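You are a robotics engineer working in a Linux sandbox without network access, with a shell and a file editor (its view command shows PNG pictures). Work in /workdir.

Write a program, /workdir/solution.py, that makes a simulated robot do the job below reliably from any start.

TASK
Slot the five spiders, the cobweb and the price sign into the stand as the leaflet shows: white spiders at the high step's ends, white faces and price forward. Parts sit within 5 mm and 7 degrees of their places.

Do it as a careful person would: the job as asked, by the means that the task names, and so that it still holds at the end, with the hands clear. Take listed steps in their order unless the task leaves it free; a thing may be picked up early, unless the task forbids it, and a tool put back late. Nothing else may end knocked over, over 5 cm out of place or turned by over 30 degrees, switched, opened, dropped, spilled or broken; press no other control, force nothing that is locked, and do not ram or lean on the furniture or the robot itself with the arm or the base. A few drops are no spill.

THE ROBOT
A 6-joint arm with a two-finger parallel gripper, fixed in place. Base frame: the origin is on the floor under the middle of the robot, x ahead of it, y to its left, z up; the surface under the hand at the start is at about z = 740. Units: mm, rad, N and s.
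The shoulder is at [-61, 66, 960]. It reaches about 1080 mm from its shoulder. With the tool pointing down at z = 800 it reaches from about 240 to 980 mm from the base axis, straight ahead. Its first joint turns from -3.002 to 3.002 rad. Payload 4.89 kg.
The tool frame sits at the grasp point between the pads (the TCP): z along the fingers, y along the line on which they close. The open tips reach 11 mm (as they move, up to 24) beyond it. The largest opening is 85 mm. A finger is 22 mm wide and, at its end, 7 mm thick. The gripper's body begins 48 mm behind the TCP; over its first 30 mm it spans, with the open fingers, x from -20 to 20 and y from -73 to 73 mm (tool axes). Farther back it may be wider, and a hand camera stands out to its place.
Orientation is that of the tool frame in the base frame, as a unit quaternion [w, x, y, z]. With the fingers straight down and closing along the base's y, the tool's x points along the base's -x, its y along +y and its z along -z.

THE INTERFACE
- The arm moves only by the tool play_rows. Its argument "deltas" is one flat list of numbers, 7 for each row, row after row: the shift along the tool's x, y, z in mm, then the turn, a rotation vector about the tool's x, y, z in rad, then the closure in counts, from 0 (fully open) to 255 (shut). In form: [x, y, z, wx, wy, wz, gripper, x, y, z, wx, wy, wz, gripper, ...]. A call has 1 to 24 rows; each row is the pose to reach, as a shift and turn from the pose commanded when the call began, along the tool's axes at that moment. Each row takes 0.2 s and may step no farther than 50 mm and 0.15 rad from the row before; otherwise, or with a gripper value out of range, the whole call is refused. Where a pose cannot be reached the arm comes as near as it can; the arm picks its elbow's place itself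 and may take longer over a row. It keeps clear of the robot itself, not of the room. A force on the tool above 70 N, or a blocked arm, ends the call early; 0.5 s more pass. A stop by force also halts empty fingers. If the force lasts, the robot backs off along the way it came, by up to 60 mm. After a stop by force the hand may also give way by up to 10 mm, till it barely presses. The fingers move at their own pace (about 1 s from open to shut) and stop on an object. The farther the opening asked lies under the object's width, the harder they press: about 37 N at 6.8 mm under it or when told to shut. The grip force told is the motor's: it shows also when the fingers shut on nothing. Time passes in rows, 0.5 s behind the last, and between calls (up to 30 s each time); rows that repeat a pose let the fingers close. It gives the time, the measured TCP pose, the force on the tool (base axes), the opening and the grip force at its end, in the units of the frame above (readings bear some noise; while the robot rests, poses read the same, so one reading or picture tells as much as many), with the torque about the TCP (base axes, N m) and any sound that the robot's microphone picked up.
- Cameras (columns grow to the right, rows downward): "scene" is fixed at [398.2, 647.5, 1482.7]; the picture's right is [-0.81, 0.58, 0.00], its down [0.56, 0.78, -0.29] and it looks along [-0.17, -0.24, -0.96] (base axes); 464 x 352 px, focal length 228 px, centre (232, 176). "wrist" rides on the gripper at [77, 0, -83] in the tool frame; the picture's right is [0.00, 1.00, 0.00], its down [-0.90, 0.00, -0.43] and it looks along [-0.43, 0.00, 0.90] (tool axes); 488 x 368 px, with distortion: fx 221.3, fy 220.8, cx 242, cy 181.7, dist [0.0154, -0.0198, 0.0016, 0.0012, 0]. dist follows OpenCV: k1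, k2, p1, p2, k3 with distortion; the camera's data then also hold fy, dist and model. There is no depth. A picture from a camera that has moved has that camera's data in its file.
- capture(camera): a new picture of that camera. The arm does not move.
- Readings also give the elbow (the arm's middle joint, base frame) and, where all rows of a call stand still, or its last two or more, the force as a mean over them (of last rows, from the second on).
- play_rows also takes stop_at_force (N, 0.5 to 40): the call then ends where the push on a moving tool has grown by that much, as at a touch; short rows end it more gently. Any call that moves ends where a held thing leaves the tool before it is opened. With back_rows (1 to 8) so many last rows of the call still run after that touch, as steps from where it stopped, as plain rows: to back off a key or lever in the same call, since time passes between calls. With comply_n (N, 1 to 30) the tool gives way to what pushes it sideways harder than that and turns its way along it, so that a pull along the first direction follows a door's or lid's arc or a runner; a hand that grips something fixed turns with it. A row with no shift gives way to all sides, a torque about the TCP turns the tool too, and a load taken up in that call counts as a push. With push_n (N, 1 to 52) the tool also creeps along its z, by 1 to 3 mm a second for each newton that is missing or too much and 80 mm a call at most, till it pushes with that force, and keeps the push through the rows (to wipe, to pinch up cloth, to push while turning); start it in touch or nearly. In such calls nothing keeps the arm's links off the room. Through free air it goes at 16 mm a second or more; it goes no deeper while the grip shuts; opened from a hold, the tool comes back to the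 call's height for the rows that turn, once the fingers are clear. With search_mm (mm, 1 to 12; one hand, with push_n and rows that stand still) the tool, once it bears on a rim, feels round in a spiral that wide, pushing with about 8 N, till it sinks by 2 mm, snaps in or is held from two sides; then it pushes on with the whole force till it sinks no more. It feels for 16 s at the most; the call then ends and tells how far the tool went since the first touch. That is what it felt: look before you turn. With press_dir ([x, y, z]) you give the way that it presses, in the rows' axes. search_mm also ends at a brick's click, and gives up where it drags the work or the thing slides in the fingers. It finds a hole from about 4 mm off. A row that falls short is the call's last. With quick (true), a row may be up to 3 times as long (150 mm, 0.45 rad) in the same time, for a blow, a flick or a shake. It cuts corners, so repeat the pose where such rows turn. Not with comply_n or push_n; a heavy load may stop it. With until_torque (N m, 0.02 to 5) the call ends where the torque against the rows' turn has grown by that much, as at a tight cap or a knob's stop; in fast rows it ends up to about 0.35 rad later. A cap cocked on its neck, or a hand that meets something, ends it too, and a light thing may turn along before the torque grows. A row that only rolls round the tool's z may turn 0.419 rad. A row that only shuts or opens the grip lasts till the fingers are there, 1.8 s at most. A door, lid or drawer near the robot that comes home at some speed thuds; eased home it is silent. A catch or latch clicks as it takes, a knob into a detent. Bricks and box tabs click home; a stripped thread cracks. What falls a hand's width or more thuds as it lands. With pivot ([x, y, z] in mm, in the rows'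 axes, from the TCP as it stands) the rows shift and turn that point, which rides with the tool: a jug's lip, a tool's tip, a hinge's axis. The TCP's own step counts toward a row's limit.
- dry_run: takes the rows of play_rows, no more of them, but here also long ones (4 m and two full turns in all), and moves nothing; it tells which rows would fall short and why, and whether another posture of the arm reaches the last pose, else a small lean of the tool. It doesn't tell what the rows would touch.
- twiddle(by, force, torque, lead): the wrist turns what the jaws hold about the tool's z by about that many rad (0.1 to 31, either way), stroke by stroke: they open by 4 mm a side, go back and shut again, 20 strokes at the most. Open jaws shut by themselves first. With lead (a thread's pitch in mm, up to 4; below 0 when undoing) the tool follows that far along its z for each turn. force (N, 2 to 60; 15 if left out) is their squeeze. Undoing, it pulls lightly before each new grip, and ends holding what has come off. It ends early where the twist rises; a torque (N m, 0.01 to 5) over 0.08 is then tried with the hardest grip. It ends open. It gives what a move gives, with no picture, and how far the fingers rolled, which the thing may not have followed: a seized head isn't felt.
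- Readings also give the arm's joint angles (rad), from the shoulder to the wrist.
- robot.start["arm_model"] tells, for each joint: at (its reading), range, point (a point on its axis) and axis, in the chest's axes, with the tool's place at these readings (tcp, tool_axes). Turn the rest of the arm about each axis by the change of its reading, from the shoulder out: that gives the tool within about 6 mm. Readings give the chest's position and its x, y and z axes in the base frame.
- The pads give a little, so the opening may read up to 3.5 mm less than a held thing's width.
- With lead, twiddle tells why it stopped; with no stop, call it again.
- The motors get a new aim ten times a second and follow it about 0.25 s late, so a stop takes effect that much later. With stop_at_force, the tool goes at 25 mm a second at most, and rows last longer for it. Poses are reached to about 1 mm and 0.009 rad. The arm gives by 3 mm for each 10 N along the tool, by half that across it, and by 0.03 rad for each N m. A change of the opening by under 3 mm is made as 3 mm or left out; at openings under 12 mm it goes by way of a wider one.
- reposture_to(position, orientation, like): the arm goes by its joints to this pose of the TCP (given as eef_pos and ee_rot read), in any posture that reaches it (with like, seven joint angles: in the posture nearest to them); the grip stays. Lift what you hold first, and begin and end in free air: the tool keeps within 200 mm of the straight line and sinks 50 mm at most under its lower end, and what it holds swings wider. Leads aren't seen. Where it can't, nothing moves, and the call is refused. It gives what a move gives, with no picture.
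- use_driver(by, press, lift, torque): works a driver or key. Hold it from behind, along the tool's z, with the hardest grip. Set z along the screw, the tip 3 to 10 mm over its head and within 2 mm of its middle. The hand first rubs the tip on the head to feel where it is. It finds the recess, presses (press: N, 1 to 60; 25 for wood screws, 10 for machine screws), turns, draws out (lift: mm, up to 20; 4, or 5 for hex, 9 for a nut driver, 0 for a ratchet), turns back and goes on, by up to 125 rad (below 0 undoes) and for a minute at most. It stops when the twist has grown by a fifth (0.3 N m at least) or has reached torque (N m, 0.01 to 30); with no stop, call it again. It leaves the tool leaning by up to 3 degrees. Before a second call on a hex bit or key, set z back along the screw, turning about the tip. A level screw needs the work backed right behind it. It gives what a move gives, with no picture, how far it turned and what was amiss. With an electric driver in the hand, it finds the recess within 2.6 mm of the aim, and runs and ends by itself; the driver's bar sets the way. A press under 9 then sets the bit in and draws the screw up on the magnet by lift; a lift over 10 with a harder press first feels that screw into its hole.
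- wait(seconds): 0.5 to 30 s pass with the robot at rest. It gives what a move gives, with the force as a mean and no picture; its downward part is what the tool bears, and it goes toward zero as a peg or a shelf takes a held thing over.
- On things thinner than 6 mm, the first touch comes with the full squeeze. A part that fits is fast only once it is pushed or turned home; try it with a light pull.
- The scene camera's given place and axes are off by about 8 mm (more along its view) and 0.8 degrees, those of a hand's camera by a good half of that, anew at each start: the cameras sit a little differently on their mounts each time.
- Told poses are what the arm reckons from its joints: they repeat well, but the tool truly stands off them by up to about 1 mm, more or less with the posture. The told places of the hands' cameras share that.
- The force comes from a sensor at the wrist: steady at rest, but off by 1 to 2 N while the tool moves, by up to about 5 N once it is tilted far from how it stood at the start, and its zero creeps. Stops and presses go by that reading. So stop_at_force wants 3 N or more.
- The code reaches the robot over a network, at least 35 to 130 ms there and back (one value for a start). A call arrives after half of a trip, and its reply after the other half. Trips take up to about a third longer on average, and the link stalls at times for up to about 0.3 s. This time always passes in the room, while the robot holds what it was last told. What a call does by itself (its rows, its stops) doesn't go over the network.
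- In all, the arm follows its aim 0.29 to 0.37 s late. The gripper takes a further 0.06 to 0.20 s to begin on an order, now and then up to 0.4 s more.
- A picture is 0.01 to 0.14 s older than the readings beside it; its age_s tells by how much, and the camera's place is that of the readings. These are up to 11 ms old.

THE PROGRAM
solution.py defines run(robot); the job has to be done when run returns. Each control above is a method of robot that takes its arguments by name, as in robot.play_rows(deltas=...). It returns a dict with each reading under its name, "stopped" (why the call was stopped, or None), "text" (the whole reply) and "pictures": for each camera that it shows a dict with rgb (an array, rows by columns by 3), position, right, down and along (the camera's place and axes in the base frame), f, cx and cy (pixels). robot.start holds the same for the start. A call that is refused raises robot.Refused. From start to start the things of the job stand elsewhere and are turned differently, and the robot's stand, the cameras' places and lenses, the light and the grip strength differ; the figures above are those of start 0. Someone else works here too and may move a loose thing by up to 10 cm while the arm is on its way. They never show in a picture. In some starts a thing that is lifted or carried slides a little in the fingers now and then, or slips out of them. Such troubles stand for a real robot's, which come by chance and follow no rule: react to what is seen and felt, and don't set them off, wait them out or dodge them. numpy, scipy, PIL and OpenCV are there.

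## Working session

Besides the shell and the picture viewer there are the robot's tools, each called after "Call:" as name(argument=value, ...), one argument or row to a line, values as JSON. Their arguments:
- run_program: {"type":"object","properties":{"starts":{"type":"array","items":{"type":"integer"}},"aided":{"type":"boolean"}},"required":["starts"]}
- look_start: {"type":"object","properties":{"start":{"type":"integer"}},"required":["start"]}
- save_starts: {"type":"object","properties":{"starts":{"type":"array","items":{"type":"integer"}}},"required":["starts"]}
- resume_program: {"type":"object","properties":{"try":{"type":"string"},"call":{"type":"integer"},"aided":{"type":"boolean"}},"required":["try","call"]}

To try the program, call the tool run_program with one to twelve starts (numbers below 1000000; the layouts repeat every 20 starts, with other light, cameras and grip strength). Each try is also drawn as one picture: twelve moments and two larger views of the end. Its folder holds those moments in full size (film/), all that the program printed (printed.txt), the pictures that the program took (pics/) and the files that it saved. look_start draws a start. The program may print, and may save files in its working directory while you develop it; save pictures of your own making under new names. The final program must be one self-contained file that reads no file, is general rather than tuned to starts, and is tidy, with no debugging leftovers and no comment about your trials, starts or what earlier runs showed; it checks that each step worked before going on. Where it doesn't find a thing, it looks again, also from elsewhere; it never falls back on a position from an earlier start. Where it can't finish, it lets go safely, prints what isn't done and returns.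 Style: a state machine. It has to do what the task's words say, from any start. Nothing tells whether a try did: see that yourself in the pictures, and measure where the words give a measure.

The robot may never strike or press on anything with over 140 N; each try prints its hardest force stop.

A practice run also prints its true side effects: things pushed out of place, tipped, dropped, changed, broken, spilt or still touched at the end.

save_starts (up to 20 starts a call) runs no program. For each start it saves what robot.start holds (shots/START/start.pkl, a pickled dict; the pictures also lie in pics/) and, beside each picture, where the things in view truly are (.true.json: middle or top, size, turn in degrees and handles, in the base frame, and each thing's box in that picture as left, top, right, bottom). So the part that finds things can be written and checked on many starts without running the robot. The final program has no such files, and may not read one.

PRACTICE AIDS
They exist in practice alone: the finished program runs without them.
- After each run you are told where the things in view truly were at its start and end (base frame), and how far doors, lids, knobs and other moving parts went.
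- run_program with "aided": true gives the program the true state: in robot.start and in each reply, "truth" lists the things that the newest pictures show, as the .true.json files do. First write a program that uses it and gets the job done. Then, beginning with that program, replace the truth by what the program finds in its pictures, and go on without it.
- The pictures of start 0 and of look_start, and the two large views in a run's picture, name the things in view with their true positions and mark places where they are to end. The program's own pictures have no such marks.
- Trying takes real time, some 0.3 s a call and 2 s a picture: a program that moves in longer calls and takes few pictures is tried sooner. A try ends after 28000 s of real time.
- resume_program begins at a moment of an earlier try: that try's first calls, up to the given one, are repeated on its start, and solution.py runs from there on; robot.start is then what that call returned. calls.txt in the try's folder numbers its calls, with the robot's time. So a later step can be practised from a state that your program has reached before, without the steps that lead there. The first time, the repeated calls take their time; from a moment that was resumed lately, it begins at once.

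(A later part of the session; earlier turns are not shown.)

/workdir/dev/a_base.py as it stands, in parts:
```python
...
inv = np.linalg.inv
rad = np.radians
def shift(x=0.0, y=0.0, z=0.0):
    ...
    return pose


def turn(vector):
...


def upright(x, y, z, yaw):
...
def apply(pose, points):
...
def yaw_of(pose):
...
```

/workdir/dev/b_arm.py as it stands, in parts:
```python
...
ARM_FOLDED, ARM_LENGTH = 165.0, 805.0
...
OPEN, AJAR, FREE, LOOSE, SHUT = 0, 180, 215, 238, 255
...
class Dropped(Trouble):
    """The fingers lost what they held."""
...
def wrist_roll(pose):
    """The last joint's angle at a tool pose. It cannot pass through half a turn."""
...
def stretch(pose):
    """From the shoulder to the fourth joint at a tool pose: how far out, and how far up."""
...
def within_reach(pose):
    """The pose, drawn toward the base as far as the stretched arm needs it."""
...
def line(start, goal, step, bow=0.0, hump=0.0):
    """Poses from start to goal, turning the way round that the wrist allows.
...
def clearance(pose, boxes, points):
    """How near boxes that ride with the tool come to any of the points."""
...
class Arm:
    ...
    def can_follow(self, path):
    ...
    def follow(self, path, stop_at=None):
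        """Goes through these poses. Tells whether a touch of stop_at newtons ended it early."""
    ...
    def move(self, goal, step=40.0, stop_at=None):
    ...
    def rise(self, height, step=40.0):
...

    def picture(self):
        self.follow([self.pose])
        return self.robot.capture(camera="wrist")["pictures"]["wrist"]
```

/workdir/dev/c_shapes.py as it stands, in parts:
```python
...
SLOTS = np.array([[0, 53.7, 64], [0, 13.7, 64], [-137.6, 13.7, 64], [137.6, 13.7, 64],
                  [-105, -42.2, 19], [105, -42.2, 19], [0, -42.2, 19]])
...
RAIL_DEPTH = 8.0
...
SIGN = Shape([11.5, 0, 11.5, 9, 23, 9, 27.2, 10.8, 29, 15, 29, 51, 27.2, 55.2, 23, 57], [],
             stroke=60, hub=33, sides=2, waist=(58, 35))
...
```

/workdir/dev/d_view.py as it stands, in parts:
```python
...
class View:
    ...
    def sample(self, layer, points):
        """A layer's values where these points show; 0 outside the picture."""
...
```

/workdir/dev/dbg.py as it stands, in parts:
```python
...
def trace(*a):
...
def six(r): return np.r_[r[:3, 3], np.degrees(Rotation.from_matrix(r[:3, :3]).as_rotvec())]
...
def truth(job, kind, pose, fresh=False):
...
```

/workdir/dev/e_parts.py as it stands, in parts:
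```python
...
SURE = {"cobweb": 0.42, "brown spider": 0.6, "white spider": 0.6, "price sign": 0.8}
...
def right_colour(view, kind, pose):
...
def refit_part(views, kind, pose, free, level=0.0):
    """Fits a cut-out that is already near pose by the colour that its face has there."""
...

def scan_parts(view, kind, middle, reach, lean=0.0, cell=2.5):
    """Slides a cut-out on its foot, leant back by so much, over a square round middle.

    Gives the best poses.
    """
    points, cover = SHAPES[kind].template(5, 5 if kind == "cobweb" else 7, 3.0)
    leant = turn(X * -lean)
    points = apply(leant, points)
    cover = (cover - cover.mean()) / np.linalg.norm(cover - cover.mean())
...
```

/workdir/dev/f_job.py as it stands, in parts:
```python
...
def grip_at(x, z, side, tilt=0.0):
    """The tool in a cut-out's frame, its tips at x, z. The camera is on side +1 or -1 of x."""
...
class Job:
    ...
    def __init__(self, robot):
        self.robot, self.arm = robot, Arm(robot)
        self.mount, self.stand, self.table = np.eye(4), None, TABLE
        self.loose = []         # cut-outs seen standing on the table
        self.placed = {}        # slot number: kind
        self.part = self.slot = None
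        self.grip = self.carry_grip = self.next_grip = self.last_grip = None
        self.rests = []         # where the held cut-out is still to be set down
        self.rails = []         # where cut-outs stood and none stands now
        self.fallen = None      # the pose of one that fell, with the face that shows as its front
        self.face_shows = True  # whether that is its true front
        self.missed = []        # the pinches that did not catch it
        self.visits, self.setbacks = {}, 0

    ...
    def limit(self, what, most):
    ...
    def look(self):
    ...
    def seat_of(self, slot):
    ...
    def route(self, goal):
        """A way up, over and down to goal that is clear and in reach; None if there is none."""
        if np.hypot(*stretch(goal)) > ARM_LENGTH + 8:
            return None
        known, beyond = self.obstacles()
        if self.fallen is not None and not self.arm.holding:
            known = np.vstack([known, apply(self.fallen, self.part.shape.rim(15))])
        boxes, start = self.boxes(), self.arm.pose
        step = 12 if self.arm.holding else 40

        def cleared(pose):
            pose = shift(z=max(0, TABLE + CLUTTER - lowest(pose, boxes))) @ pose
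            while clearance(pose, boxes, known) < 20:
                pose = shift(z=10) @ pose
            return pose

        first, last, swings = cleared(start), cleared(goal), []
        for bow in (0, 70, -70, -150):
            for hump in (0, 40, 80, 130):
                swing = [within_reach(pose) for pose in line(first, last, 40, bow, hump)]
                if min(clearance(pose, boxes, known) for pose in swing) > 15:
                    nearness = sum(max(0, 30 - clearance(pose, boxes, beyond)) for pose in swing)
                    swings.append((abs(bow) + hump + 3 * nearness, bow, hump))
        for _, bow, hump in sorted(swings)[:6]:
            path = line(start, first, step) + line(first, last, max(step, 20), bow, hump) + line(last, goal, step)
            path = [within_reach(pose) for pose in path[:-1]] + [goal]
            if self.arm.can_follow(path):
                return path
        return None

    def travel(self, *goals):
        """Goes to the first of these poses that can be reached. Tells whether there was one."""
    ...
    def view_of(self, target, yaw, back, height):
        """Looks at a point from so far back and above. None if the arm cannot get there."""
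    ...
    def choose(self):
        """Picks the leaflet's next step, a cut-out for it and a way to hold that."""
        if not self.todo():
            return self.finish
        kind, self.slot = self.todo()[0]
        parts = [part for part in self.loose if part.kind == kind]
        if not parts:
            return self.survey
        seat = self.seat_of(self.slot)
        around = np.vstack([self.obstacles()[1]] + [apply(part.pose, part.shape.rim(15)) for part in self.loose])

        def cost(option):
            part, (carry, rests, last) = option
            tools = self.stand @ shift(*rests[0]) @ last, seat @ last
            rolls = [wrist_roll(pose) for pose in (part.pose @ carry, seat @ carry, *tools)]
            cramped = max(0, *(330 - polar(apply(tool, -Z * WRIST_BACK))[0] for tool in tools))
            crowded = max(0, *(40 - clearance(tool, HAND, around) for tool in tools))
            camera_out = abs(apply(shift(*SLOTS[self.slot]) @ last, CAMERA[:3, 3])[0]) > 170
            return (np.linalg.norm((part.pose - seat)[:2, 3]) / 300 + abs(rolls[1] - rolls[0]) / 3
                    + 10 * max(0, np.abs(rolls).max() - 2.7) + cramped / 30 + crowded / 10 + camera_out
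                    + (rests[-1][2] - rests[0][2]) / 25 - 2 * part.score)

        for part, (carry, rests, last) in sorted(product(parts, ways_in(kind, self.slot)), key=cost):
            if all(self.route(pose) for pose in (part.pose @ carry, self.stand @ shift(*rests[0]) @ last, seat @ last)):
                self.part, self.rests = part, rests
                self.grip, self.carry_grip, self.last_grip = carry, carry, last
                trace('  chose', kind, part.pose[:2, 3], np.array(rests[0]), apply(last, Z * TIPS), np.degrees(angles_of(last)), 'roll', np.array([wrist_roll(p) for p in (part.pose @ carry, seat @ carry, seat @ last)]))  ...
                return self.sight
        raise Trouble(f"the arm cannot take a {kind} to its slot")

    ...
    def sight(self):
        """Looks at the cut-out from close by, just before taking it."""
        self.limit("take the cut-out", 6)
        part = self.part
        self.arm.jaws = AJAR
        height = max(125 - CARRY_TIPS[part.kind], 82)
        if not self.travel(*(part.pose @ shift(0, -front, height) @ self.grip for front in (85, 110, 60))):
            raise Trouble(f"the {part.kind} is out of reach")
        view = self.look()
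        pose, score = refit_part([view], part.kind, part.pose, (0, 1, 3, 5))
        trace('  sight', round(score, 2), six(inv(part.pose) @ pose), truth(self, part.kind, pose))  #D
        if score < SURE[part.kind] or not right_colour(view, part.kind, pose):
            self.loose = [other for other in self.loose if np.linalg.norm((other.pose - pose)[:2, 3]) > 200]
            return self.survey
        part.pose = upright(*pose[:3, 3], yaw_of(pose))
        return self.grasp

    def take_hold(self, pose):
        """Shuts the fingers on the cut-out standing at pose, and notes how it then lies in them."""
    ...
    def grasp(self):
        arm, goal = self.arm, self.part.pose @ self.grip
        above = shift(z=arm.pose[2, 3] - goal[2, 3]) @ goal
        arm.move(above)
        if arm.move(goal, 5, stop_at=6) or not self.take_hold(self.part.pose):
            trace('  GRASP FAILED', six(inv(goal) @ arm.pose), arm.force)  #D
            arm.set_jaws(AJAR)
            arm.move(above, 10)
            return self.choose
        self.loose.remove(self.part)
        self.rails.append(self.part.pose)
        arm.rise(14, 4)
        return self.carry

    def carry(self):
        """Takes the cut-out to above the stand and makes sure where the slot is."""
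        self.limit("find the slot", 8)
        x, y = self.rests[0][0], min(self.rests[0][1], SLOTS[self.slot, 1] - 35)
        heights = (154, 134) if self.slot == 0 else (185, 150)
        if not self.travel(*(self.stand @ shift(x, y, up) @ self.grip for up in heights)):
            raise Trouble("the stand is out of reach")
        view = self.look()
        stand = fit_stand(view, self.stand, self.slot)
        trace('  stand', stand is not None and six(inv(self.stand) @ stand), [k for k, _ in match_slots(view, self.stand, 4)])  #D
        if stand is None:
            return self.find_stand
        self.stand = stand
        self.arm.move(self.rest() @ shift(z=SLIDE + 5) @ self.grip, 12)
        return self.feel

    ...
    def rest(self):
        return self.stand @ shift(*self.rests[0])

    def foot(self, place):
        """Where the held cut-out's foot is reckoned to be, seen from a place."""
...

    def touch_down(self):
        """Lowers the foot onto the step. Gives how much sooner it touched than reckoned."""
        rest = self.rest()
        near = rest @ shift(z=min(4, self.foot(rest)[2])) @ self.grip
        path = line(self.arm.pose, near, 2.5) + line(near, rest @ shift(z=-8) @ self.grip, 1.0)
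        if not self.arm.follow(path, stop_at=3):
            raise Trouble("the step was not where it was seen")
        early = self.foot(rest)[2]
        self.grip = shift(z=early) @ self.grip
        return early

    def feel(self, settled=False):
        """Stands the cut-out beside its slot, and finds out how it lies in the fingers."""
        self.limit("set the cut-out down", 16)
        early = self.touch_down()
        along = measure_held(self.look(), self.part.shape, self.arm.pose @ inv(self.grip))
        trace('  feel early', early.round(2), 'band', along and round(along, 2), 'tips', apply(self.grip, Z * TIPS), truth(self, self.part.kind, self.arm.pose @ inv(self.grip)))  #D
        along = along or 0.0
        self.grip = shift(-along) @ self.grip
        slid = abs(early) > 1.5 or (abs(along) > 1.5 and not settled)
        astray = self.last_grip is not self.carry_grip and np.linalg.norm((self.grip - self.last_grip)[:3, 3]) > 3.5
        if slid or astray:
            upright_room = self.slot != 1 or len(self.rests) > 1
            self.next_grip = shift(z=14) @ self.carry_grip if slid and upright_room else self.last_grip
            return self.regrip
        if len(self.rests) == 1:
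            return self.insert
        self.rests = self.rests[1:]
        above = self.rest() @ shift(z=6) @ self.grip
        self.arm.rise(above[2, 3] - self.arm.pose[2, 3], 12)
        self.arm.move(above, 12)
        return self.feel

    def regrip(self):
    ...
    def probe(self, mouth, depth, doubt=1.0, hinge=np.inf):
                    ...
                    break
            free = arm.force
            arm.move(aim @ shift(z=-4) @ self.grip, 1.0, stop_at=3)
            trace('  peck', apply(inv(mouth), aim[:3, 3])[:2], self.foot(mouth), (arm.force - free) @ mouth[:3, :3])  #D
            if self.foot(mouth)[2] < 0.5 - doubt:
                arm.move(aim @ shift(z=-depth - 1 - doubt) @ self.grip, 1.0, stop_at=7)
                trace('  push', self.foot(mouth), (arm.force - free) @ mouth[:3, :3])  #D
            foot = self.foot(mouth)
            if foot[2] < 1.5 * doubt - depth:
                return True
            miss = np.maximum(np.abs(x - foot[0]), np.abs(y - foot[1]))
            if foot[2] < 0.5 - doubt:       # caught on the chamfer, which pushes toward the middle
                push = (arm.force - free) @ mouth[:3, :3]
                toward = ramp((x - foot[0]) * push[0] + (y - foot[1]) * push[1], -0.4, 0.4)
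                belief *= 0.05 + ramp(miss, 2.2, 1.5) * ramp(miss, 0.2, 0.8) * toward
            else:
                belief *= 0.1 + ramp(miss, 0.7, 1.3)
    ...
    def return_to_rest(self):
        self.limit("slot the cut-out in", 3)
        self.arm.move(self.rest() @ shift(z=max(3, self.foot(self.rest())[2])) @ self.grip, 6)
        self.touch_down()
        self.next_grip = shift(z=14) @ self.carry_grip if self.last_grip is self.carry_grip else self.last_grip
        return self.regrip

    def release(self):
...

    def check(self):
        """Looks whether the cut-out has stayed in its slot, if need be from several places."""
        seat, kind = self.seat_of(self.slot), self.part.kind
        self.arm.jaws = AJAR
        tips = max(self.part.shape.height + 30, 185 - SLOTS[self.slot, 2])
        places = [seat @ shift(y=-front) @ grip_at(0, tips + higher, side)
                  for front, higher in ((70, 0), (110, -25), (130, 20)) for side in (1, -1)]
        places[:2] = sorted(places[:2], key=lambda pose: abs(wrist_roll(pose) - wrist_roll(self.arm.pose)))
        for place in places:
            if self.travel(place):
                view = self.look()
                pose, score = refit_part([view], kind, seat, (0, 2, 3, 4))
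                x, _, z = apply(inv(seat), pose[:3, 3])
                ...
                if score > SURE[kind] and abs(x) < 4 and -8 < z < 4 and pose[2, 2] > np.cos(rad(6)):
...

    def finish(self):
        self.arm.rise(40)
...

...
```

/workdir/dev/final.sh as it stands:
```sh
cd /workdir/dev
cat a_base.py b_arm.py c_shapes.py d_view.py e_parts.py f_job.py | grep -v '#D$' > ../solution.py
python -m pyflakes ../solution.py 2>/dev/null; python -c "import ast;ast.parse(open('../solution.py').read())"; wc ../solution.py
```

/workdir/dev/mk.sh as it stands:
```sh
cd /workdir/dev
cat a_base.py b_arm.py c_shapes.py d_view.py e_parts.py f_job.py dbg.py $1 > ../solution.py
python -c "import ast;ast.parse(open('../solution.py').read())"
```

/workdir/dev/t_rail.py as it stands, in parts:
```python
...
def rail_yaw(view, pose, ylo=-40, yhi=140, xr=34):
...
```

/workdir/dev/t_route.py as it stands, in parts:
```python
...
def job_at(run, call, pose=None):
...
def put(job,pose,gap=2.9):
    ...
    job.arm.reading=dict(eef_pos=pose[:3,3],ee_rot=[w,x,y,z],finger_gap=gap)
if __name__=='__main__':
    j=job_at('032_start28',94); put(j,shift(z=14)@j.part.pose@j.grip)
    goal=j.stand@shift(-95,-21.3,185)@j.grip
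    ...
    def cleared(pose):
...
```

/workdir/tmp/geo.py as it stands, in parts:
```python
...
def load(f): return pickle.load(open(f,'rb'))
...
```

```bash
cd /workdir/dev; python - <<'E'
import re
def sub(f,a,b,n=1):
    s=open(f).read(); assert s.count(a)>=1,(f,a); assert n!=1 or s.count(a)==1,(f,a,s.count(a)); open(f,'w').write(s.replace(a,b))
sub('e_parts.py','''def scan_parts(view''','''def rail_yaw(view, pose):
    """Which way the empty rails run, round a cut-out that stands alone on its board."""
    x, y = np.meshgrid(np.arange(-34, 35, 2.0), np.arange(-40, 140, 0.4))
    grid, layer = np.stack([x, y, 0 * x + RAIL_DEPTH], -1), np.log(view.rgb[..., 2])
    yaws = yaw_of(pose) + rad(np.arange(-4, 4, 0.1))
    edges = [np.diff(view.sample(layer, apply(upright(*pose[:3, 3], yaw), grid)), axis=0) for yaw in yaws]
    sharpness = (np.clip(edges, -0.15, 0.15).mean(2) ** 2).sum(1)
    return yaws[uniform_filter1d(sharpness, 5).argmax()]


def scan_parts(view''')
sub('b_arm.py','''    def picture(self):''','''    def load(self):
        """The upward force on the tool at rest, and the torque about the vertical."""
        self.follow([self.pose] * 3)
        return np.array([self.force[2], self.reading["torque"][2]])

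    def picture(self):''')
sub('f_job.py','''        part.pose = upright(*pose[:3, 3], yaw_of(pose))
''','''        part.pose = upright(*pose[:3, 3], rail_yaw(view, pose) if part.shape is SIGN else yaw_of(pose))
''')
sub('f_job.py','''        if arm.move(goal, 5, stop_at=6) or not self.take_hold(self.part.pose):
''','''        blocked = arm.move(goal, 5, stop_at=6)
        self.no_load = arm.load()
        if blocked or not self.take_hold(self.part.pose):
''')
sub('f_job.py','''        self.rails.append(self.part.pose)
        arm.rise(14, 4)
        return self.carry
''','''        self.rails.append(self.part.pose)
        return self.draw_out

    def draw_out(self):
        """Lifts the cut-out from its rails. If it binds and the board comes along, turns to free it."""
        self.limit("free the cut-out from its rails", 10)
        arm, low = self.arm, self.arm.pose
        arm.rise(12, 4)
        force, twist = arm.load() - self.no_load
        trace('  pull', round(force, 1), round(twist, 2))  #D
        if force > -1.3:
            return self.carry
        arm.move(low, 3, stop_at=8)
        arm.move(arm.pose @ turn(-Z * 0.012 * np.sign(twist)))
        return self.draw_out
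''')
sub('f_job.py','''        self.rests = []         # where the held cut-out is still to be set down
''','''        self.no_load = None     # what the wrist felt just before it took hold
        self.rests = []         # where the held cut-out is set down on its way to the slot
        self.stage = 0          # which of these is next
''')
sub('f_job.py',"self.part, self.rests = part, rests","self.part, self.rests, self.stage = part, rests, 0")
sub('f_job.py','''        x, y = self.rests[0][0], min(self.rests[0][1], SLOTS[self.slot, 1] - 35)
''','''        x, y, _ = self.rests[self.stage]
        y = min(y, SLOTS[self.slot, 1] - 35)
''')
sub('f_job.py',"return self.stand @ shift(*self.rests[0])","return self.stand @ shift(*self.rests[self.stage])")
sub('f_job.py',"upright_room = self.slot != 1 or len(self.rests) > 1","upright_room = self.slot != 1 or self.stage == 0")
sub('f_job.py','''        if len(self.rests) == 1:
            return self.insert
        self.rests = self.rests[1:]
        above = self.rest() @ shift(z=6) @ self.grip
        self.arm.rise(above[2, 3] - self.arm.pose[2, 3], 12)
        self.arm.move(above, 12)
        return self.feel
''','''        if self.stage == len(self.rests) - 1:
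            return self.insert
        self.hop(self.stage + 1)
        return self.feel
''')
sub('f_job.py','''    def touch_down(self):''','''    def hop(self, stage):
        """Takes the cut-out from where it is on the stand to just above another of its rests."""
        self.stage = stage
        above = self.rest() @ shift(z=6) @ self.grip
        higher = max(0, above[2, 3] - self.arm.pose[2, 3])
        self.arm.rise(higher, 8)
        self.arm.move(shift(z=self.arm.pose[2, 3] - above[2, 3]) @ above, 12)

    def touch_down(self):''')
sub('f_job.py','''        self.arm.move(self.rest() @ shift(z=max(3, self.foot(self.rest())[2])) @ self.grip, 6)
        self.touch_down()
        self.next_grip = shift(z=14) @ self.carry_grip if self.last_grip is self.carry_grip else self.last_grip
        return self.regrip
''','''        self.hop(0)
        self.touch_down()
        self.next_grip = shift(z=14) @ self.carry_grip
        return self.regrip
''')
sub('f_job.py',"if foot[2] < 1.5 * doubt - depth:","if foot[2] < min(-5, 1.5 * doubt - depth) or foot[2] < -5.5:")
sub('f_job.py',"if foot[2] < min(-5, 1.5 * doubt - depth) or foot[2] < -5.5:","if foot[2] < -5.5:")
# route
s=open('f_job.py').read()
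a=s.index("        first, last, swings = cleared(start)"); b=s.index("        return None\n\n    def travel")
s=s[:a]+'''        first, last = cleared(start), cleared(goal)

        def over(lift, bow, hump, step):
            high, far = shift(z=lift) @ first, shift(z=lift) @ last
            path = line(first, high, step) + line(high, far, max(step, 20), bow, hump) + line(far, last, step)
            return [within_reach(pose) for pose in path]

        swings = []
        for lift, bow, hump in product((0, 50, 110), (0, 70, -70, -150), (0, 40, 90)):
            swing = over(lift, bow, hump, 40)
            if all(clearance(pose, boxes, known) > 15 for pose in swing[::-1]):
                nearness = sum(max(0, 30 - clearance(pose, boxes, beyond)) for pose in swing)
                swings.append((1.5 * lift + abs(bow) + hump + 3 * nearness, lift, bow, hump))
        for _, *swing in sorted(swings)[:8]:
            path = line(start, first, step) + over(*swing, step) + line(last, goal, step)
            path = [within_reach(pose) for pose in path[:-1]] + [goal]
            if self.arm.can_follow(path):
                return path
'''+s[b:]
s=s.replace('''        if np.hypot(*stretch(goal)) > ARM_LENGTH + 8:
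            return None
''','''        if not ARM_FOLDED - 15 < np.hypot(*stretch(goal)) < ARM_LENGTH + 8:
            return None
''')
a=s.index("    def check(self):"); b=s.index("    def finish(self):")
s=s[:a]+'''    def views_of_seat(self):
        """Pictures of the slot's cut-out from the front, one from each place that can be reached."""
        seat, height = self.seat_of(self.slot), self.part.shape.height
        tips = max(height + 30, 185 - SLOTS[self.slot, 2])
        near, *far = [[seat @ shift(y=-front) @ grip_at(0, tips + higher, side) for side in (1, -1)]
                      for front, higher in ((70, 0), (110, -25), (130, 20))]
        near.sort(key=lambda pose: abs(wrist_roll(pose) - wrist_roll(self.arm.pose)))
        for places in (near, *far):
            if self.travel(*places):
                yield self.look()
        for aside in (0, -0.6, 0.6):
            yield self.view_of(apply(seat, Z * height / 2), yaw_of(seat) + np.pi / 2 + aside, 130, 260)

    def check(self):
        """Looks whether the cut-out has stayed in its slot, if need be from several places."""
        seat, kind = self.seat_of(self.slot), self.part.kind
        self.arm.jaws, doubted = AJAR, False
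        for view in filter(None, self.views_of_seat()):
            pose, score = refit_part([view], kind, seat, (0, 2, 3, 4))
            x, _, z = apply(inv(seat), pose[:3, 3])
            trace('  seated', self.slot, round(score, 2), six(inv(seat) @ pose), right_colour(view, kind, pose), truth(self, kind, seat))  #D
            doubted = not (score > SURE[kind] and abs(x) < 4 and -8 < z < 4 and pose[2, 2] > np.cos(rad(6)))
            if not doubted:
                break
        if doubted:
            del self.placed[self.slot]
            raise Dropped("it did not stay in its slot")
        self.setbacks = 0
        return self.choose

'''+s[b:]
open('f_job.py','w').write(s)
E
grep -n 'rests' f_job.py; cat > t_r2.py <<'E'
exec(open('t_route.py').read().split("if __name__")[0])
j=job_at('032_start28',94); put(j,shift(z=14)@j.part.pose@j.grip)
t=time.time(); p=j.route(j.stand@shift(-95,-21.3,185)@j.grip); print(time.time()-t, p and len(p)); print(np.array([q[:3,3] for q in p])[::4])
E
python t_r2.py; grep -h 'seated 0' ../runs/032*/log.txt ../runs/024*/log.txt | cut -c1-80
```

```text
73:        self.rests = []         # where the held cut-out is set down on its way to the slot
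271:            part, (carry, rests, last) = option
272:            tools = self.stand @ shift(*rests[0]) @ last, seat @ last
279:                    + (rests[-1][2] - rests[0][2]) / 25 - 2 * part.score)
281:        for part, (carry, rests, last) in sorted(product(parts, ways_in(kind, self.slot)), key=cost):
282:            if all(self.route(pose) for pose in (part.pose @ carry, self.stand @ shift(*rests[0]) @ last, seat @ last)):
283:                self.part, self.rests, self.stage = part, rests, 0
285:                trace('  chose', kind, part.pose[:2, 3], np.array(rests[0]), apply(last, Z * TIPS), np.degrees(angles_of(last)), 'roll', np.array([wrist_roll(p) for p in (part.pose @ carry, seat @ carry, seat @ last)]))  #D
349:        x, y, _ = self.rests[self.stage]
366:        return self.stand @ shift(*self.rests[self.stage])
373:        """Takes the cut-out from where it is on the stand to just above another of its rests."""
405:        if self.stage == len(self.rests) - 1:
0.4368760585784912 68
[[ 171.32  723.83  827.65]
 [ 171.32  723.83  874.65]
 [ 171.32  723.83  921.66]
 [ 171.32  723.83  967.16]
 [ 171.32  723.83 1011.16]
 [ 171.32  723.83 1055.16]
 [ 197.58  694.35 1058.35]
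 [ 223.83  664.87 1061.54]
 [ 250.09  635.4  1064.74]
 [ 276.34  605.92 1067.93]
 [ 302.6   576.45 1071.13]
 [ 328.85  546.97 1074.32]
 [ 355.11  517.49 1077.51]
 [ 381.36  488.02 1080.71]
 [ 407.62  458.54 1083.9 ]
 [ 407.62  458.54 1039.9 ]
 [ 407.62  458.54  995.9 ]]
  seated 0 0.65 [ 0.58  0.01  0.44 -0.18  0.03  0.  ] True 
  seated 0 0.51 [ 3.49  0.01  0.82  1.43 -1.36 -0.01] True 
  seated 0 0.69 [ 0.34  0.21  0.22  2.36 -0.06  0.  ] True 
  seated 0 0.74 [-0.27 -0.   -0.74 -2.26  0.11 -0.  ] True 
  seated 0 0.86 [-0.25  0.    0.11  0.12  0.07  0.  ] True 
  seated 0 0.79 [ 0.68  0.    0.08 -0.3  -0.04  0.  ] True 
  seated 0 0.86 [ 0.59 -0.03 -0.42 -2.04  0.05 -0.  ] True 
  seated 0 0.37 [-2.73 -0.08  8.84  2.28 -0.08  0.  ] True 
  seated 0 0.66 [ 0.03  0.01 -0.52 -2.11 -0.31 -0.  ] True 
  seated 0 0.48 [-0.39 -0.01 -0.25 -0.4   0.23  0.  ] True 
  seated 0 0.74 [-0.99 -0.02 -0.4  -1.82  0.53 -0.  ] True 
  seated 0 0.87 [ 0.78 -0.01  0.47 -0.98 -0.18  0.  ] True 
  seated 0 0.79 [ 0.12  0.01  0.22  0.5   0.06 -0.  ] True 
  seated 0 0.65 [ 0.45  0.   -0.37 -0.02  0.    0.  ] True T [-0.1 -0.1 -0.7] ya
  seated 0 0.77 [0.57 0.01 0.38 0.61 0.24 0.  ] True T [ 1.3  0.2 -1. ] yaw -0.4
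  seated 0 0.76 [ 0.46 -0.01  0.78 -1.8   0.04  0.  ] True T [ 1.1  3.2 -0.6] ya
  seated 0 0.77 [ 0.19 -0.02  0.7  -1.42  0.01  0.  ] True T [-0.9  3.2 -0.8] ya
```

```bash
cd /workdir/dev; sh mk.sh; cat > st.sh <<'E'
cd /workdir; for d in runs/$1_start*; do echo == $d; grep -h 'DROP\|FELL\|SKIP\|TROUBLE\|return_to_rest\|GRASP\|!!' $d/log.txt | uniq | cut -c1-${W:-200} | head -${N:-12}; echo -n 'early: '; grep 'feel early' $d/log.txt | awk '{printf "%.0f ", $3}' | cut -c1-120; echo -n ' pull: ';  grep '  pull' $d/log.txt | awk '{printf "%.1f ", $2}';  echo picks $(grep -c '> carry' $d/log.txt) pecks $(grep -c peck $d/log.txt) placed $(grep -c released $d/log.txt) checks $(grep -c seated $d/log.txt) noroute $(grep -c 'no route' $d/log.txt); done
E
```

```text
(no output)
```

Call:
run_program(
  starts=[32,33,34,35,36,37,38,39,22,28,29,30],
  aided=true,
)

```text
start 32: the program ran to its end; ended at 729 s after 409 calls; force stops 0; side effects: none; picture: runs/034_start32/film.png
truly, at the start (base frame, mm): stepped display stand middle [387.0, 426.0, 772.0], turned -172.0 degrees; brown display spider middle [151.0, 647.0, 803.0], turned -57.0 degrees; brown display spider middle [553.0, 150.0, 803.0], turned -74.0 degrees; brown display spider middle [668.0, 183.0, 803.0], turned -74.0 degrees; white display spider middle [201.0, 680.0, 803.0], turned -57.0 degrees; white display spider middle [611.0, 166.0, 803.0], turned -74.0 degrees; cobweb cutout middle [249.0, 711.0, 836.0], turned -57.0 degrees; price sign middle [495.0, 133.0, 782.0], turned -74.0 degrees; spider and cobweb board middle [176.0, 663.0, 751.0], turned -57.0 degrees
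truly, at the end (base frame, mm): stepped display stand middle [387.0, 426.0, 772.0], turned -172.0 degrees; brown display spider middle [485.0, 482.0, 799.0], turned -172.0 degrees; brown display spider middle [389.0, 412.0, 844.0], turned -172.0 degrees; brown display spider middle [277.0, 452.0, 799.0], turned -172.0 degrees; white display spider middle [252.0, 392.0, 844.0], turned -172.0 degrees; white display spider middle [525.0, 431.0, 844.0], turned -172.0 degrees; cobweb cutout middle [394.0, 372.0, 877.0], turned -172.0 degrees; price sign middle [381.0, 467.0, 778.0], turned -172.0 degrees; spider and cobweb board middle [176.0, 663.0, 751.0], turned -57.0 degrees; spider leaflet middle [603.0, 719.0, 873.0], turned -38.0 degrees
All seven cut-outs are in their slots.

start 33: the program ran to its end; ended at 560 s after 324 calls; force stops 0; side effects: none; picture: runs/034_start33/film.png
truly, at the start (base frame, mm): stepped display stand middle [324.0, 506.0, 772.0], turned -40.0 degrees; brown display spider middle [60.0, 690.0, 803.0], turned -36.0 degrees; brown display spider middle [558.0, 220.0, 803.0], turned -52.0 degrees; brown display spider middle [653.0, 293.0, 803.0], turned -52.0 degrees; white display spider middle [96.0, 739.0, 803.0], turned -36.0 degrees; white display spider middle [605.0, 256.0, 803.0], turned -52.0 degrees; cobweb cutout middle [130.0, 785.0, 836.0], turned -36.0 degrees; price sign middle [510.0, 183.0, 782.0], turned -52.0 degrees; spider and price board middle [581.0, 238.0, 751.0], turned -52.0 degrees
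truly, at the end (base frame, mm): stepped display stand middle [324.0, 506.0, 772.0], turned -40.0 degrees; brown display spider middle [334.0, 518.0, 844.0], turned -40.0 degrees; brown display spider middle [217.0, 541.0, 799.0], turned -40.0 degrees; brown display spider middle [377.0, 406.0, 799.0], turned -40.0 degrees; white display spider middle [228.0, 605.0, 844.0], turned -40.0 degrees; white display spider middle [438.0, 427.0, 844.0], turned -40.0 degrees; cobweb cutout middle [361.0, 549.0, 877.0], turned -40.0 degrees; price sign middle [297.0, 473.0, 778.0], turned -40.0 degrees; spider and cobweb board middle [78.0, 715.0, 751.0], turned -36.0 degrees; spider leaflet middle [561.0, 702.0, 873.0], turned -36.0 degrees; spider and price board middle [581.0, 237.0, 751.0], turned -52.0 degrees
All seven cut-outs are in their slots.

start 34: the program ran to its end; ended at 1063 s after 447 calls; force stops 3, the hardest at 91 N; side effects: spider leaflet is still touched; picture: runs/034_start34/film.png
truly, at the start (base frame, mm): stepped display stand middle [378.0, 347.0, 772.0], turned 53.0 degrees; brown display spider middle [107.0, 618.0, 803.0], turned -55.0 degrees; brown display spider middle [518.0, 168.0, 803.0], turned -70.0 degrees; brown display spider middle [631.0, 208.0, 803.0], turned -70.0 degrees; white display spider middle [156.0, 653.0, 803.0], turned -55.0 degrees; white display spider middle [574.0, 188.0, 803.0], turned -70.0 degrees; cobweb cutout middle [203.0, 686.0, 836.0], turned -55.0 degrees; spider and cobweb board middle [132.0, 636.0, 751.0], turned -55.0 degrees; dust cap middle [18.0, 810.0, 760.0], turned -45.0 degrees
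truly, at the end (base frame, mm): stepped display stand middle [378.0, 347.0, 772.0], turned 53.0 degrees; brown display spider middle [107.0, 619.0, 803.0], turned -55.0 degrees; brown display spider middle [369.0, 354.0, 850.0], turned 54.0 degrees; brown display spider middle [631.0, 208.0, 803.0], turned -70.0 degrees; white display spider middle [156.0, 653.0, 803.0], turned -55.0 degrees; white display spider middle [574.0, 188.0, 803.0], turned -70.0 degrees; cobweb cutout middle [334.0, 379.0, 877.0], turned 53.0 degrees; spider leaflet middle [598.0, 703.0, 873.0], turned -41.0 degrees; orange t-shirt middle [784.0, 345.0, 772.0], its own corners (two of the hem, then the upper outer ends) [[731.0, 285.0, 741.0], [776.0, 343.0, 741.0], [888.0, 310.0, 741.0], [691.0, 360.0, 741.0]], the middle of its top edge [859.0, 388.0, 745.0], 21% lying open
check: it did not stay in its slot
search: the dropped brown spider was not found
search: stopped in row 14: the force on the tool passed its limit at 91 N (the readings are from after the stop); the commanded pose is now the measured one
back_off: it slipped out of the fingers
search: stopped in row 14: the force on the tool passed its limit at 86 N (the readings are from after the stop); the commanded pose is now the measured one
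search: stopped in row 14: the force on the tool passed its limit at 87 N (the readings are from after the stop); the commanded pose is now the measured one
Not done: no brown spider is in slot 2.
Not done: no white spider is in slot 3.
Not done: no white spider is in slot 4.
Not done: no brown spider is in slot 5.
Not done: no brown spider is in slot 6.
Not done: no price sign is in slot 7.

start 35: the program ran to its end; ended at 877 s after 499 calls; force stops 0; side effects: none; picture: runs/034_start35/film.png
truly, at the start (base frame, mm): stepped display stand middle [385.0, 470.0, 772.0], turned 12.0 degrees; brown display spider middle [161.0, 645.0, 803.0], turned -46.0 degrees; brown display spider middle [635.0, 225.0, 803.0], turned -43.0 degrees; brown display spider middle [717.0, 313.0, 803.0], turned -43.0 degrees; white display spider middle [204.0, 687.0, 803.0], turned -46.0 degrees; white display spider middle [676.0, 269.0, 803.0], turned -43.0 degrees; cobweb cutout middle [245.0, 727.0, 836.0], turned -46.0 degrees; price sign middle [594.0, 182.0, 782.0], turned -43.0 degrees; spider and cobweb board middle [182.0, 666.0, 751.0], turned -46.0 degrees; dust cap middle [124.0, 845.0, 760.0], turned -45.0 degrees; focus lens middle [170.0, 891.0, 763.0], turned -45.0 degrees; spacer ring middle [74.0, 894.0, 764.0], turned -45.0 degrees; air nozzle middle [216.0, 937.0, 775.0], turned -45.0 degrees
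truly, at the end (base frame, mm): stepped display stand middle [385.0, 470.0, 772.0], turned 12.0 degrees; brown display spider middle [497.0, 450.0, 799.0], turned 11.0 degrees; brown display spider middle [382.0, 486.0, 844.0], turned 12.0 degrees; brown display spider middle [291.0, 408.0, 799.0], turned 12.0 degrees; white display spider middle [248.0, 456.0, 844.0], turned 12.0 degrees; white display spider middle [517.0, 512.0, 844.0], turned 12.0 degrees; cobweb cutout middle [374.0, 526.0, 877.0], turned 12.0 degrees; price sign middle [394.0, 429.0, 778.0], turned 12.0 degrees; spider and price board middle [659.0, 251.0, 751.0], turned -43.0 degrees
regrip: it slipped out of the fingers
All seven cut-outs are in their slots.

start 36: the program ran to its end; ended at 540 s after 334 calls; force stops 0; side effects: none; picture: runs/034_start36/film.png
truly, at the start (base frame, mm): stepped display stand middle [313.0, 383.0, 772.0], turned -36.0 degrees; brown display spider middle [52.0, 608.0, 803.0], turned -48.0 degrees; brown display spider middle [513.0, 141.0, 803.0], turned -48.0 degrees; brown display spider middle [602.0, 220.0, 803.0], turned -48.0 degrees; white display spider middle [97.0, 648.0, 803.0], turned -48.0 degrees; white display spider middle [557.0, 180.0, 803.0], turned -48.0 degrees; cobweb cutout middle [140.0, 687.0, 836.0], turned -48.0 degrees; price sign middle [468.0, 101.0, 782.0], turned -48.0 degrees; spider leaflet middle [486.0, 591.0, 873.0], turned -53.0 degrees; spider and cobweb board middle [75.0, 628.0, 751.0], turned -48.0 degrees; spider and price board middle [535.0, 160.0, 751.0], turned -48.0 degrees
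truly, at the end (base frame, mm): stepped display stand middle [313.0, 383.0, 772.0], turned -36.0 degrees; brown display spider middle [203.0, 412.0, 799.0], turned -37.0 degrees; brown display spider middle [322.0, 396.0, 844.0], turned -36.0 degrees; brown display spider middle [372.0, 287.0, 799.0], turned -36.0 degrees; white display spider middle [210.0, 476.0, 844.0], turned -36.0 degrees; white display spider middle [432.0, 313.0, 844.0], turned -37.0 degrees; cobweb cutout middle [345.0, 427.0, 877.0], turned -36.0 degrees; price sign middle [287.0, 350.0, 778.0], turned -37.0 degrees; spider leaflet middle [486.0, 591.0, 873.0], turned -53.0 degrees; spider and price board middle [536.0, 161.0, 751.0], turned -49.0 degrees; spider and cobweb board middle [75.0, 629.0, 751.0], turned -48.0 degrees
All seven cut-outs are in their slots.

start 37: the program ran to its end; ended at 569 s after 322 calls; force stops 0; side effects: none; picture: runs/034_start37/film.png
truly, at the start (base frame, mm): stepped display stand middle [358.0, 520.0, 772.0], turned -48.0 degrees; brown display spider middle [78.0, 704.0, 803.0], turned -31.0 degrees; brown display spider middle [539.0, 240.0, 803.0], turned -47.0 degrees; brown display spider middle [627.0, 323.0, 803.0], turned -47.0 degrees; white display spider middle [108.0, 756.0, 803.0], turned -31.0 degrees; white display spider middle [583.0, 281.0, 803.0], turned -47.0 degrees; cobweb cutout middle [138.0, 805.0, 836.0], turned -31.0 degrees; price sign middle [496.0, 199.0, 782.0], turned -47.0 degrees; spider and cobweb board middle [93.0, 730.0, 751.0], turned -31.0 degrees; spider leaflet middle [479.0, 788.0, 873.0], turned -32.0 degrees
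truly, at the end (base frame, mm): stepped display stand middle [358.0, 520.0, 772.0], turned -48.0 degrees; brown display spider middle [369.0, 530.0, 844.0], turned -48.0 degrees; brown display spider middle [398.0, 414.0, 799.0], turned -48.0 degrees; brown display spider middle [257.0, 569.0, 799.0], turned -48.0 degrees; white display spider middle [276.0, 631.0, 844.0], turned -48.0 degrees; white display spider middle [461.0, 427.0, 844.0], turned -48.0 degrees; cobweb cutout middle [401.0, 558.0, 877.0], turned -48.0 degrees; price sign middle [327.0, 492.0, 778.0], turned -48.0 degrees; spider and cobweb board middle [94.0, 731.0, 751.0], turned -31.0 degrees; spider and price board middle [562.0, 261.0, 751.0], turned -47.0 degrees; spider leaflet middle [479.0, 788.0, 873.0], turned -32.0 degrees
All seven cut-outs are in their slots.

start 38: the program ran to its end; ended at 1479 s after 890 calls; force stops 0; side effects: none; picture: runs/034_start38/film.png
truly, at the start (base frame, mm): stepped display stand middle [380.0, 492.0, 772.0], turned 68.0 degrees; brown display spider middle [128.0, 691.0, 803.0], turned -71.0 degrees; brown display spider middle [558.0, 253.0, 803.0], turned -53.0 degrees; brown display spider middle [654.0, 325.0, 803.0], turned -53.0 degrees; white display spider middle [185.0, 710.0, 803.0], turned -71.0 degrees; white display spider middle [606.0, 289.0, 803.0], turned -53.0 degrees; cobweb cutout middle [240.0, 729.0, 836.0], turned -71.0 degrees; price sign middle [510.0, 217.0, 782.0], turned -53.0 degrees
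truly, at the end (base frame, mm): stepped display stand middle [380.0, 492.0, 772.0], turned 68.0 degrees; brown display spider middle [366.0, 498.0, 844.0], turned 68.0 degrees; brown display spider middle [379.0, 378.0, 799.0], turned -113.0 degrees; brown display spider middle [459.0, 573.0, 799.0], turned 68.0 degrees; white display spider middle [315.0, 370.0, 844.0], turned 67.0 degrees; white display spider middle [420.0, 624.0, 844.0], turned 68.0 degrees; cobweb cutout middle [330.0, 512.0, 877.0], turned 68.0 degrees; price sign middle [419.0, 476.0, 778.0], turned 68.0 degrees; spider and price board middle [582.0, 271.0, 751.0], turned -53.0 degrees; spider leaflet middle [645.0, 725.0, 873.0], turned -43.0 degrees; orange t-shirt middle [855.0, 415.0, 772.0], its own corners (two of the hem, then the upper outer ends) [[802.0, 356.0, 741.0], [847.0, 413.0, 741.0], [959.0, 381.0, 741.0], [762.0, 431.0, 741.0]], the middle of its top edge [930.0, 459.0, 745.0], 21% lying open
carry: it slipped out of the fingers
carry: it slipped out of the fingers
stand_up: there is nowhere to stand the brown spider
stand_up: there is nowhere to stand the brown spider
stand_up: there is nowhere to stand the brown spider
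lay_down: it slipped out of the fingers
All seven cut-outs are in their slots.

start 39: the program ran to its end; ended at 1696 s after 962 calls; force stops 1, the hardest at 74 N; side effects: none; picture: runs/034_start39/film.png
truly, at the start (base frame, mm): stepped display stand middle [351.0, 427.0, 772.0], turned -7.0 degrees; brown display spider middle [118.0, 643.0, 803.0], turned -51.0 degrees; brown display spider middle [574.0, 174.0, 803.0], turned -47.0 degrees; brown display spider middle [662.0, 256.0, 803.0], turned -47.0 degrees; white display spider middle [164.0, 681.0, 803.0], turned -51.0 degrees; white display spider middle [618.0, 215.0, 803.0], turned -47.0 degrees; cobweb cutout middle [209.0, 717.0, 836.0], turned -51.0 degrees; price sign middle [530.0, 133.0, 782.0], turned -47.0 degrees; spider and cobweb board middle [141.0, 662.0, 751.0], turned -51.0 degrees; dust cap middle [53.0, 845.0, 760.0], turned -45.0 degrees
truly, at the end (base frame, mm): stepped display stand middle [367.0, 418.0, 810.0], turned -27.0 degrees; brown display spider middle [285.0, 489.0, 850.0], turned -27.0 degrees; brown display spider middle [399.0, 482.0, 794.0], turned 153.0 degrees; brown display spider middle [473.0, 394.0, 850.0], turned -27.0 degrees; white display spider middle [276.0, 544.0, 794.0], turned -27.0 degrees; white display spider middle [523.0, 419.0, 794.0], turned -27.0 degrees; cobweb cutout middle [409.0, 516.0, 750.0], turned -22.0 degrees; price sign middle [377.0, 432.0, 821.0], turned -29.0 degrees; spider leaflet middle [587.0, 703.0, 873.0], turned -28.0 degrees; spider and price board middle [597.0, 196.0, 751.0], turned -47.0 degrees; spider and cobweb board middle [142.0, 662.0, 751.0], turned -51.0 degrees
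regrip: it slipped out of the fingers
stand_up: too many tries to stand the cut-out up
check: it did not stay in its slot
stand_up: it slipped out of the fingers
pinch: stopped in row 24: the force on the tool passed its limit at 74 N (the readings are from after the stop); the commanded pose is now the measured one
pinch: the hand cannot get at the fallen price sign
pinch: the hand cannot get at the fallen price sign
pinch: the hand cannot get at the fallen price sign
Not done: no price sign is in slot 7.

start 22: the program ran to its end; ended at 594 s after 326 calls; force stops 0; side effects: none; picture: runs/034_start22/film.png
truly, at the start (base frame, mm): stepped display stand middle [395.0, 618.0, 772.0], turned -34.0 degrees; brown display spider middle [116.0, 786.0, 803.0], turned -42.0 degrees; brown display spider middle [605.0, 314.0, 803.0], turned -45.0 degrees; brown display spider middle [690.0, 399.0, 803.0], turned -45.0 degrees; white display spider middle [156.0, 831.0, 803.0], turned -42.0 degrees; white display spider middle [647.0, 357.0, 803.0], turned -45.0 degrees; cobweb cutout middle [194.0, 874.0, 836.0], turned -42.0 degrees; price sign middle [563.0, 272.0, 782.0], turned -45.0 degrees; spider and price board middle [626.0, 336.0, 751.0], turned -45.0 degrees
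truly, at the end (base frame, mm): stepped display stand middle [395.0, 618.0, 772.0], turned -34.0 degrees; brown display spider middle [403.0, 630.0, 844.0], turned -34.0 degrees; brown display spider middle [458.0, 524.0, 799.0], turned -34.0 degrees; brown display spider middle [285.0, 642.0, 799.0], turned -34.0 degrees; white display spider middle [289.0, 707.0, 844.0], turned -34.0 degrees; white display spider middle [517.0, 552.0, 844.0], turned -34.0 degrees; cobweb cutout middle [425.0, 663.0, 877.0], turned -34.0 degrees; price sign middle [372.0, 583.0, 778.0], turned -34.0 degrees; spider and cobweb board middle [136.0, 809.0, 751.0], turned -42.0 degrees; spider and price board middle [626.0, 335.0, 751.0], turned -45.0 degrees; spider leaflet middle [578.0, 843.0, 873.0], turned -31.0 degrees
All seven cut-outs are in their slots.

start 28: the program ran to its end; ended at 662 s after 389 calls; force stops 0; side effects: none; picture: runs/034_start28/film.png
truly, at the start (base frame, mm): stepped display stand middle [408.0, 556.0, 772.0], turned 78.0 degrees; brown display spider middle [172.0, 723.0, 803.0], turned -39.0 degrees; brown display spider middle [624.0, 228.0, 803.0], turned -54.0 degrees; brown display spider middle [722.0, 298.0, 803.0], turned -54.0 degrees; white display spider middle [210.0, 770.0, 803.0], turned -39.0 degrees; white display spider middle [673.0, 263.0, 803.0], turned -54.0 degrees; cobweb cutout middle [247.0, 814.0, 836.0], turned -39.0 degrees; price sign middle [575.0, 193.0, 782.0], turned -54.0 degrees
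truly, at the end (base frame, mm): stepped display stand middle [408.0, 556.0, 772.0], turned 78.0 degrees; brown display spider middle [392.0, 559.0, 844.0], turned 78.0 degrees; brown display spider middle [427.0, 445.0, 799.0], turned 78.0 degrees; brown display spider middle [470.0, 650.0, 799.0], turned 78.0 degrees; white display spider middle [365.0, 424.0, 844.0], turned 78.0 degrees; white display spider middle [422.0, 694.0, 844.0], turned 78.0 degrees; cobweb cutout middle [355.0, 567.0, 877.0], turned 78.0 degrees; price sign middle [449.0, 547.0, 778.0], turned 78.0 degrees; spider leaflet middle [673.0, 787.0, 873.0], turned -44.0 degrees; spider and price board middle [650.0, 245.0, 751.0], turned -56.0 degrees; orange t-shirt middle [890.0, 451.0, 772.0], its own corners (two of the hem, then the upper outer ends) [[838.0, 391.0, 741.0], [882.0, 449.0, 741.0], [994.0, 416.0, 741.0], [797.0, 466.0, 741.0]], the middle of its top edge [965.0, 494.0, 745.0], 21% lying open
All seven cut-outs are in their slots.

start 29: the program ran to its end; ended at 988 s after 671 calls; force stops 0; side effects: none; picture: runs/034_start29/film.png
truly, at the start (base frame, mm): stepped display stand middle [290.0, 418.0, 772.0], turned -6.0 degrees; brown display spider middle [6.0, 629.0, 803.0], turned -50.0 degrees; brown display spider middle [490.0, 163.0, 803.0], turned -47.0 degrees; brown display spider middle [577.0, 246.0, 803.0], turned -47.0 degrees; white display spider middle [52.0, 668.0, 803.0], turned -50.0 degrees; white display spider middle [533.0, 204.0, 803.0], turned -47.0 degrees; cobweb cutout middle [97.0, 705.0, 836.0], turned -50.0 degrees; price sign middle [446.0, 122.0, 782.0], turned -47.0 degrees; spider and price board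 middle [511.0, 184.0, 751.0], turned -47.0 degrees; folded orange t-shirt middle [717.0, 32.0, 771.0], turned -44.0 degrees
truly, at the end (base frame, mm): stepped display stand middle [287.0, 380.0, 810.0], turned -9.0 degrees; brown display spider middle [395.0, 419.0, 813.0], turned -9.0 degrees; brown display spider middle [187.0, 424.0, 849.0], turned -8.0 degrees; brown display spider middle [297.0, 452.0, 793.0], turned -8.0 degrees; white display spider middle [160.0, 471.0, 794.0], turned -8.0 degrees; white display spider middle [434.0, 430.0, 793.0], turned -8.0 degrees; cobweb cutout middle [302.0, 484.0, 751.0], turned -8.0 degrees; price sign middle [601.0, 260.0, 754.0], turned -43.0 degrees; spider and price board middle [513.0, 184.0, 751.0], turned -48.0 degrees; folded orange t-shirt middle [717.0, 32.0, 771.0], turned -44.0 degrees; folded orange t-shirt middle [722.0, 42.0, 750.0], turned -46.0 degrees; orange t-shirt middle [749.0, 380.0, 772.0], its own corners (two of the hem, then the upper outer ends) [[696.0, 321.0, 741.0], [741.0, 378.0, 741.0], [853.0, 345.0, 741.0], [656.0, 396.0, 741.0]], the middle of its top edge [824.0, 423.0, 745.0], 21% lying open
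check: it did not stay in its slot
survey: too many tries to find the cut-outs
survey: too many tries to find the cut-outs
survey: too many tries to find the cut-outs
survey: too many tries to find the cut-outs
Not done: no price sign is in slot 7.

start 30: the program ran to its end; ended at 3243 s after 2239 calls; force stops 0; side effects: none; picture: runs/034_start30/film.png
truly, at the start (base frame, mm): stepped display stand middle [476.0, 168.0, 772.0], turned -147.0 degrees; brown display spider middle [395.0, 519.0, 803.0], turned -94.0 degrees; brown display spider middle [456.0, -189.0, 803.0], turned -71.0 degrees; brown display spider middle [569.0, -150.0, 803.0], turned -71.0 degrees; white display spider middle [455.0, 515.0, 803.0], turned -94.0 degrees; white display spider middle [512.0, -169.0, 803.0], turned -71.0 degrees; cobweb cutout middle [513.0, 511.0, 836.0], turned -94.0 degrees; price sign middle [399.0, -208.0, 782.0], turned -71.0 degrees; spider leaflet middle [816.0, 175.0, 873.0], turned -95.0 degrees; spider and price board middle [484.0, -179.0, 751.0], turned -71.0 degrees
truly, at the end (base frame, mm): stepped display stand middle [476.0, 168.0, 772.0], turned -147.0 degrees; brown display spider middle [416.0, 198.0, 776.0], turned 169.0 degrees; brown display spider middle [390.0, 298.0, 741.0], turned -146.0 degrees; white display spider middle [455.0, 515.0, 803.0], turned -94.0 degrees; cobweb cutout middle [507.0, 121.0, 877.0], turned -147.0 degrees; spider and cobweb board middle [425.0, 517.0, 751.0], turned -94.0 degrees; dust cap middle [535.0, 660.0, 760.0], turned -90.0 degrees; focus lens middle [600.0, 660.0, 763.0], turned -90.0 degrees
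regrip: it slipped out of the fingers
search: the dropped brown spider was not found
feel_again: too many tries to set the cut-out down
insert: it slipped out of the fingers
search: too many tries to find what was dropped
search: too many tries to find what was dropped
Not done: no brown spider is in slot 2.
Not done: no white spider is in slot 3.
Not done: no white spider is in slot 4.
Not done: no brown spider is in slot 5.
Not done: no brown spider is in slot 6.
Not done: no price sign is in slot 7.
```

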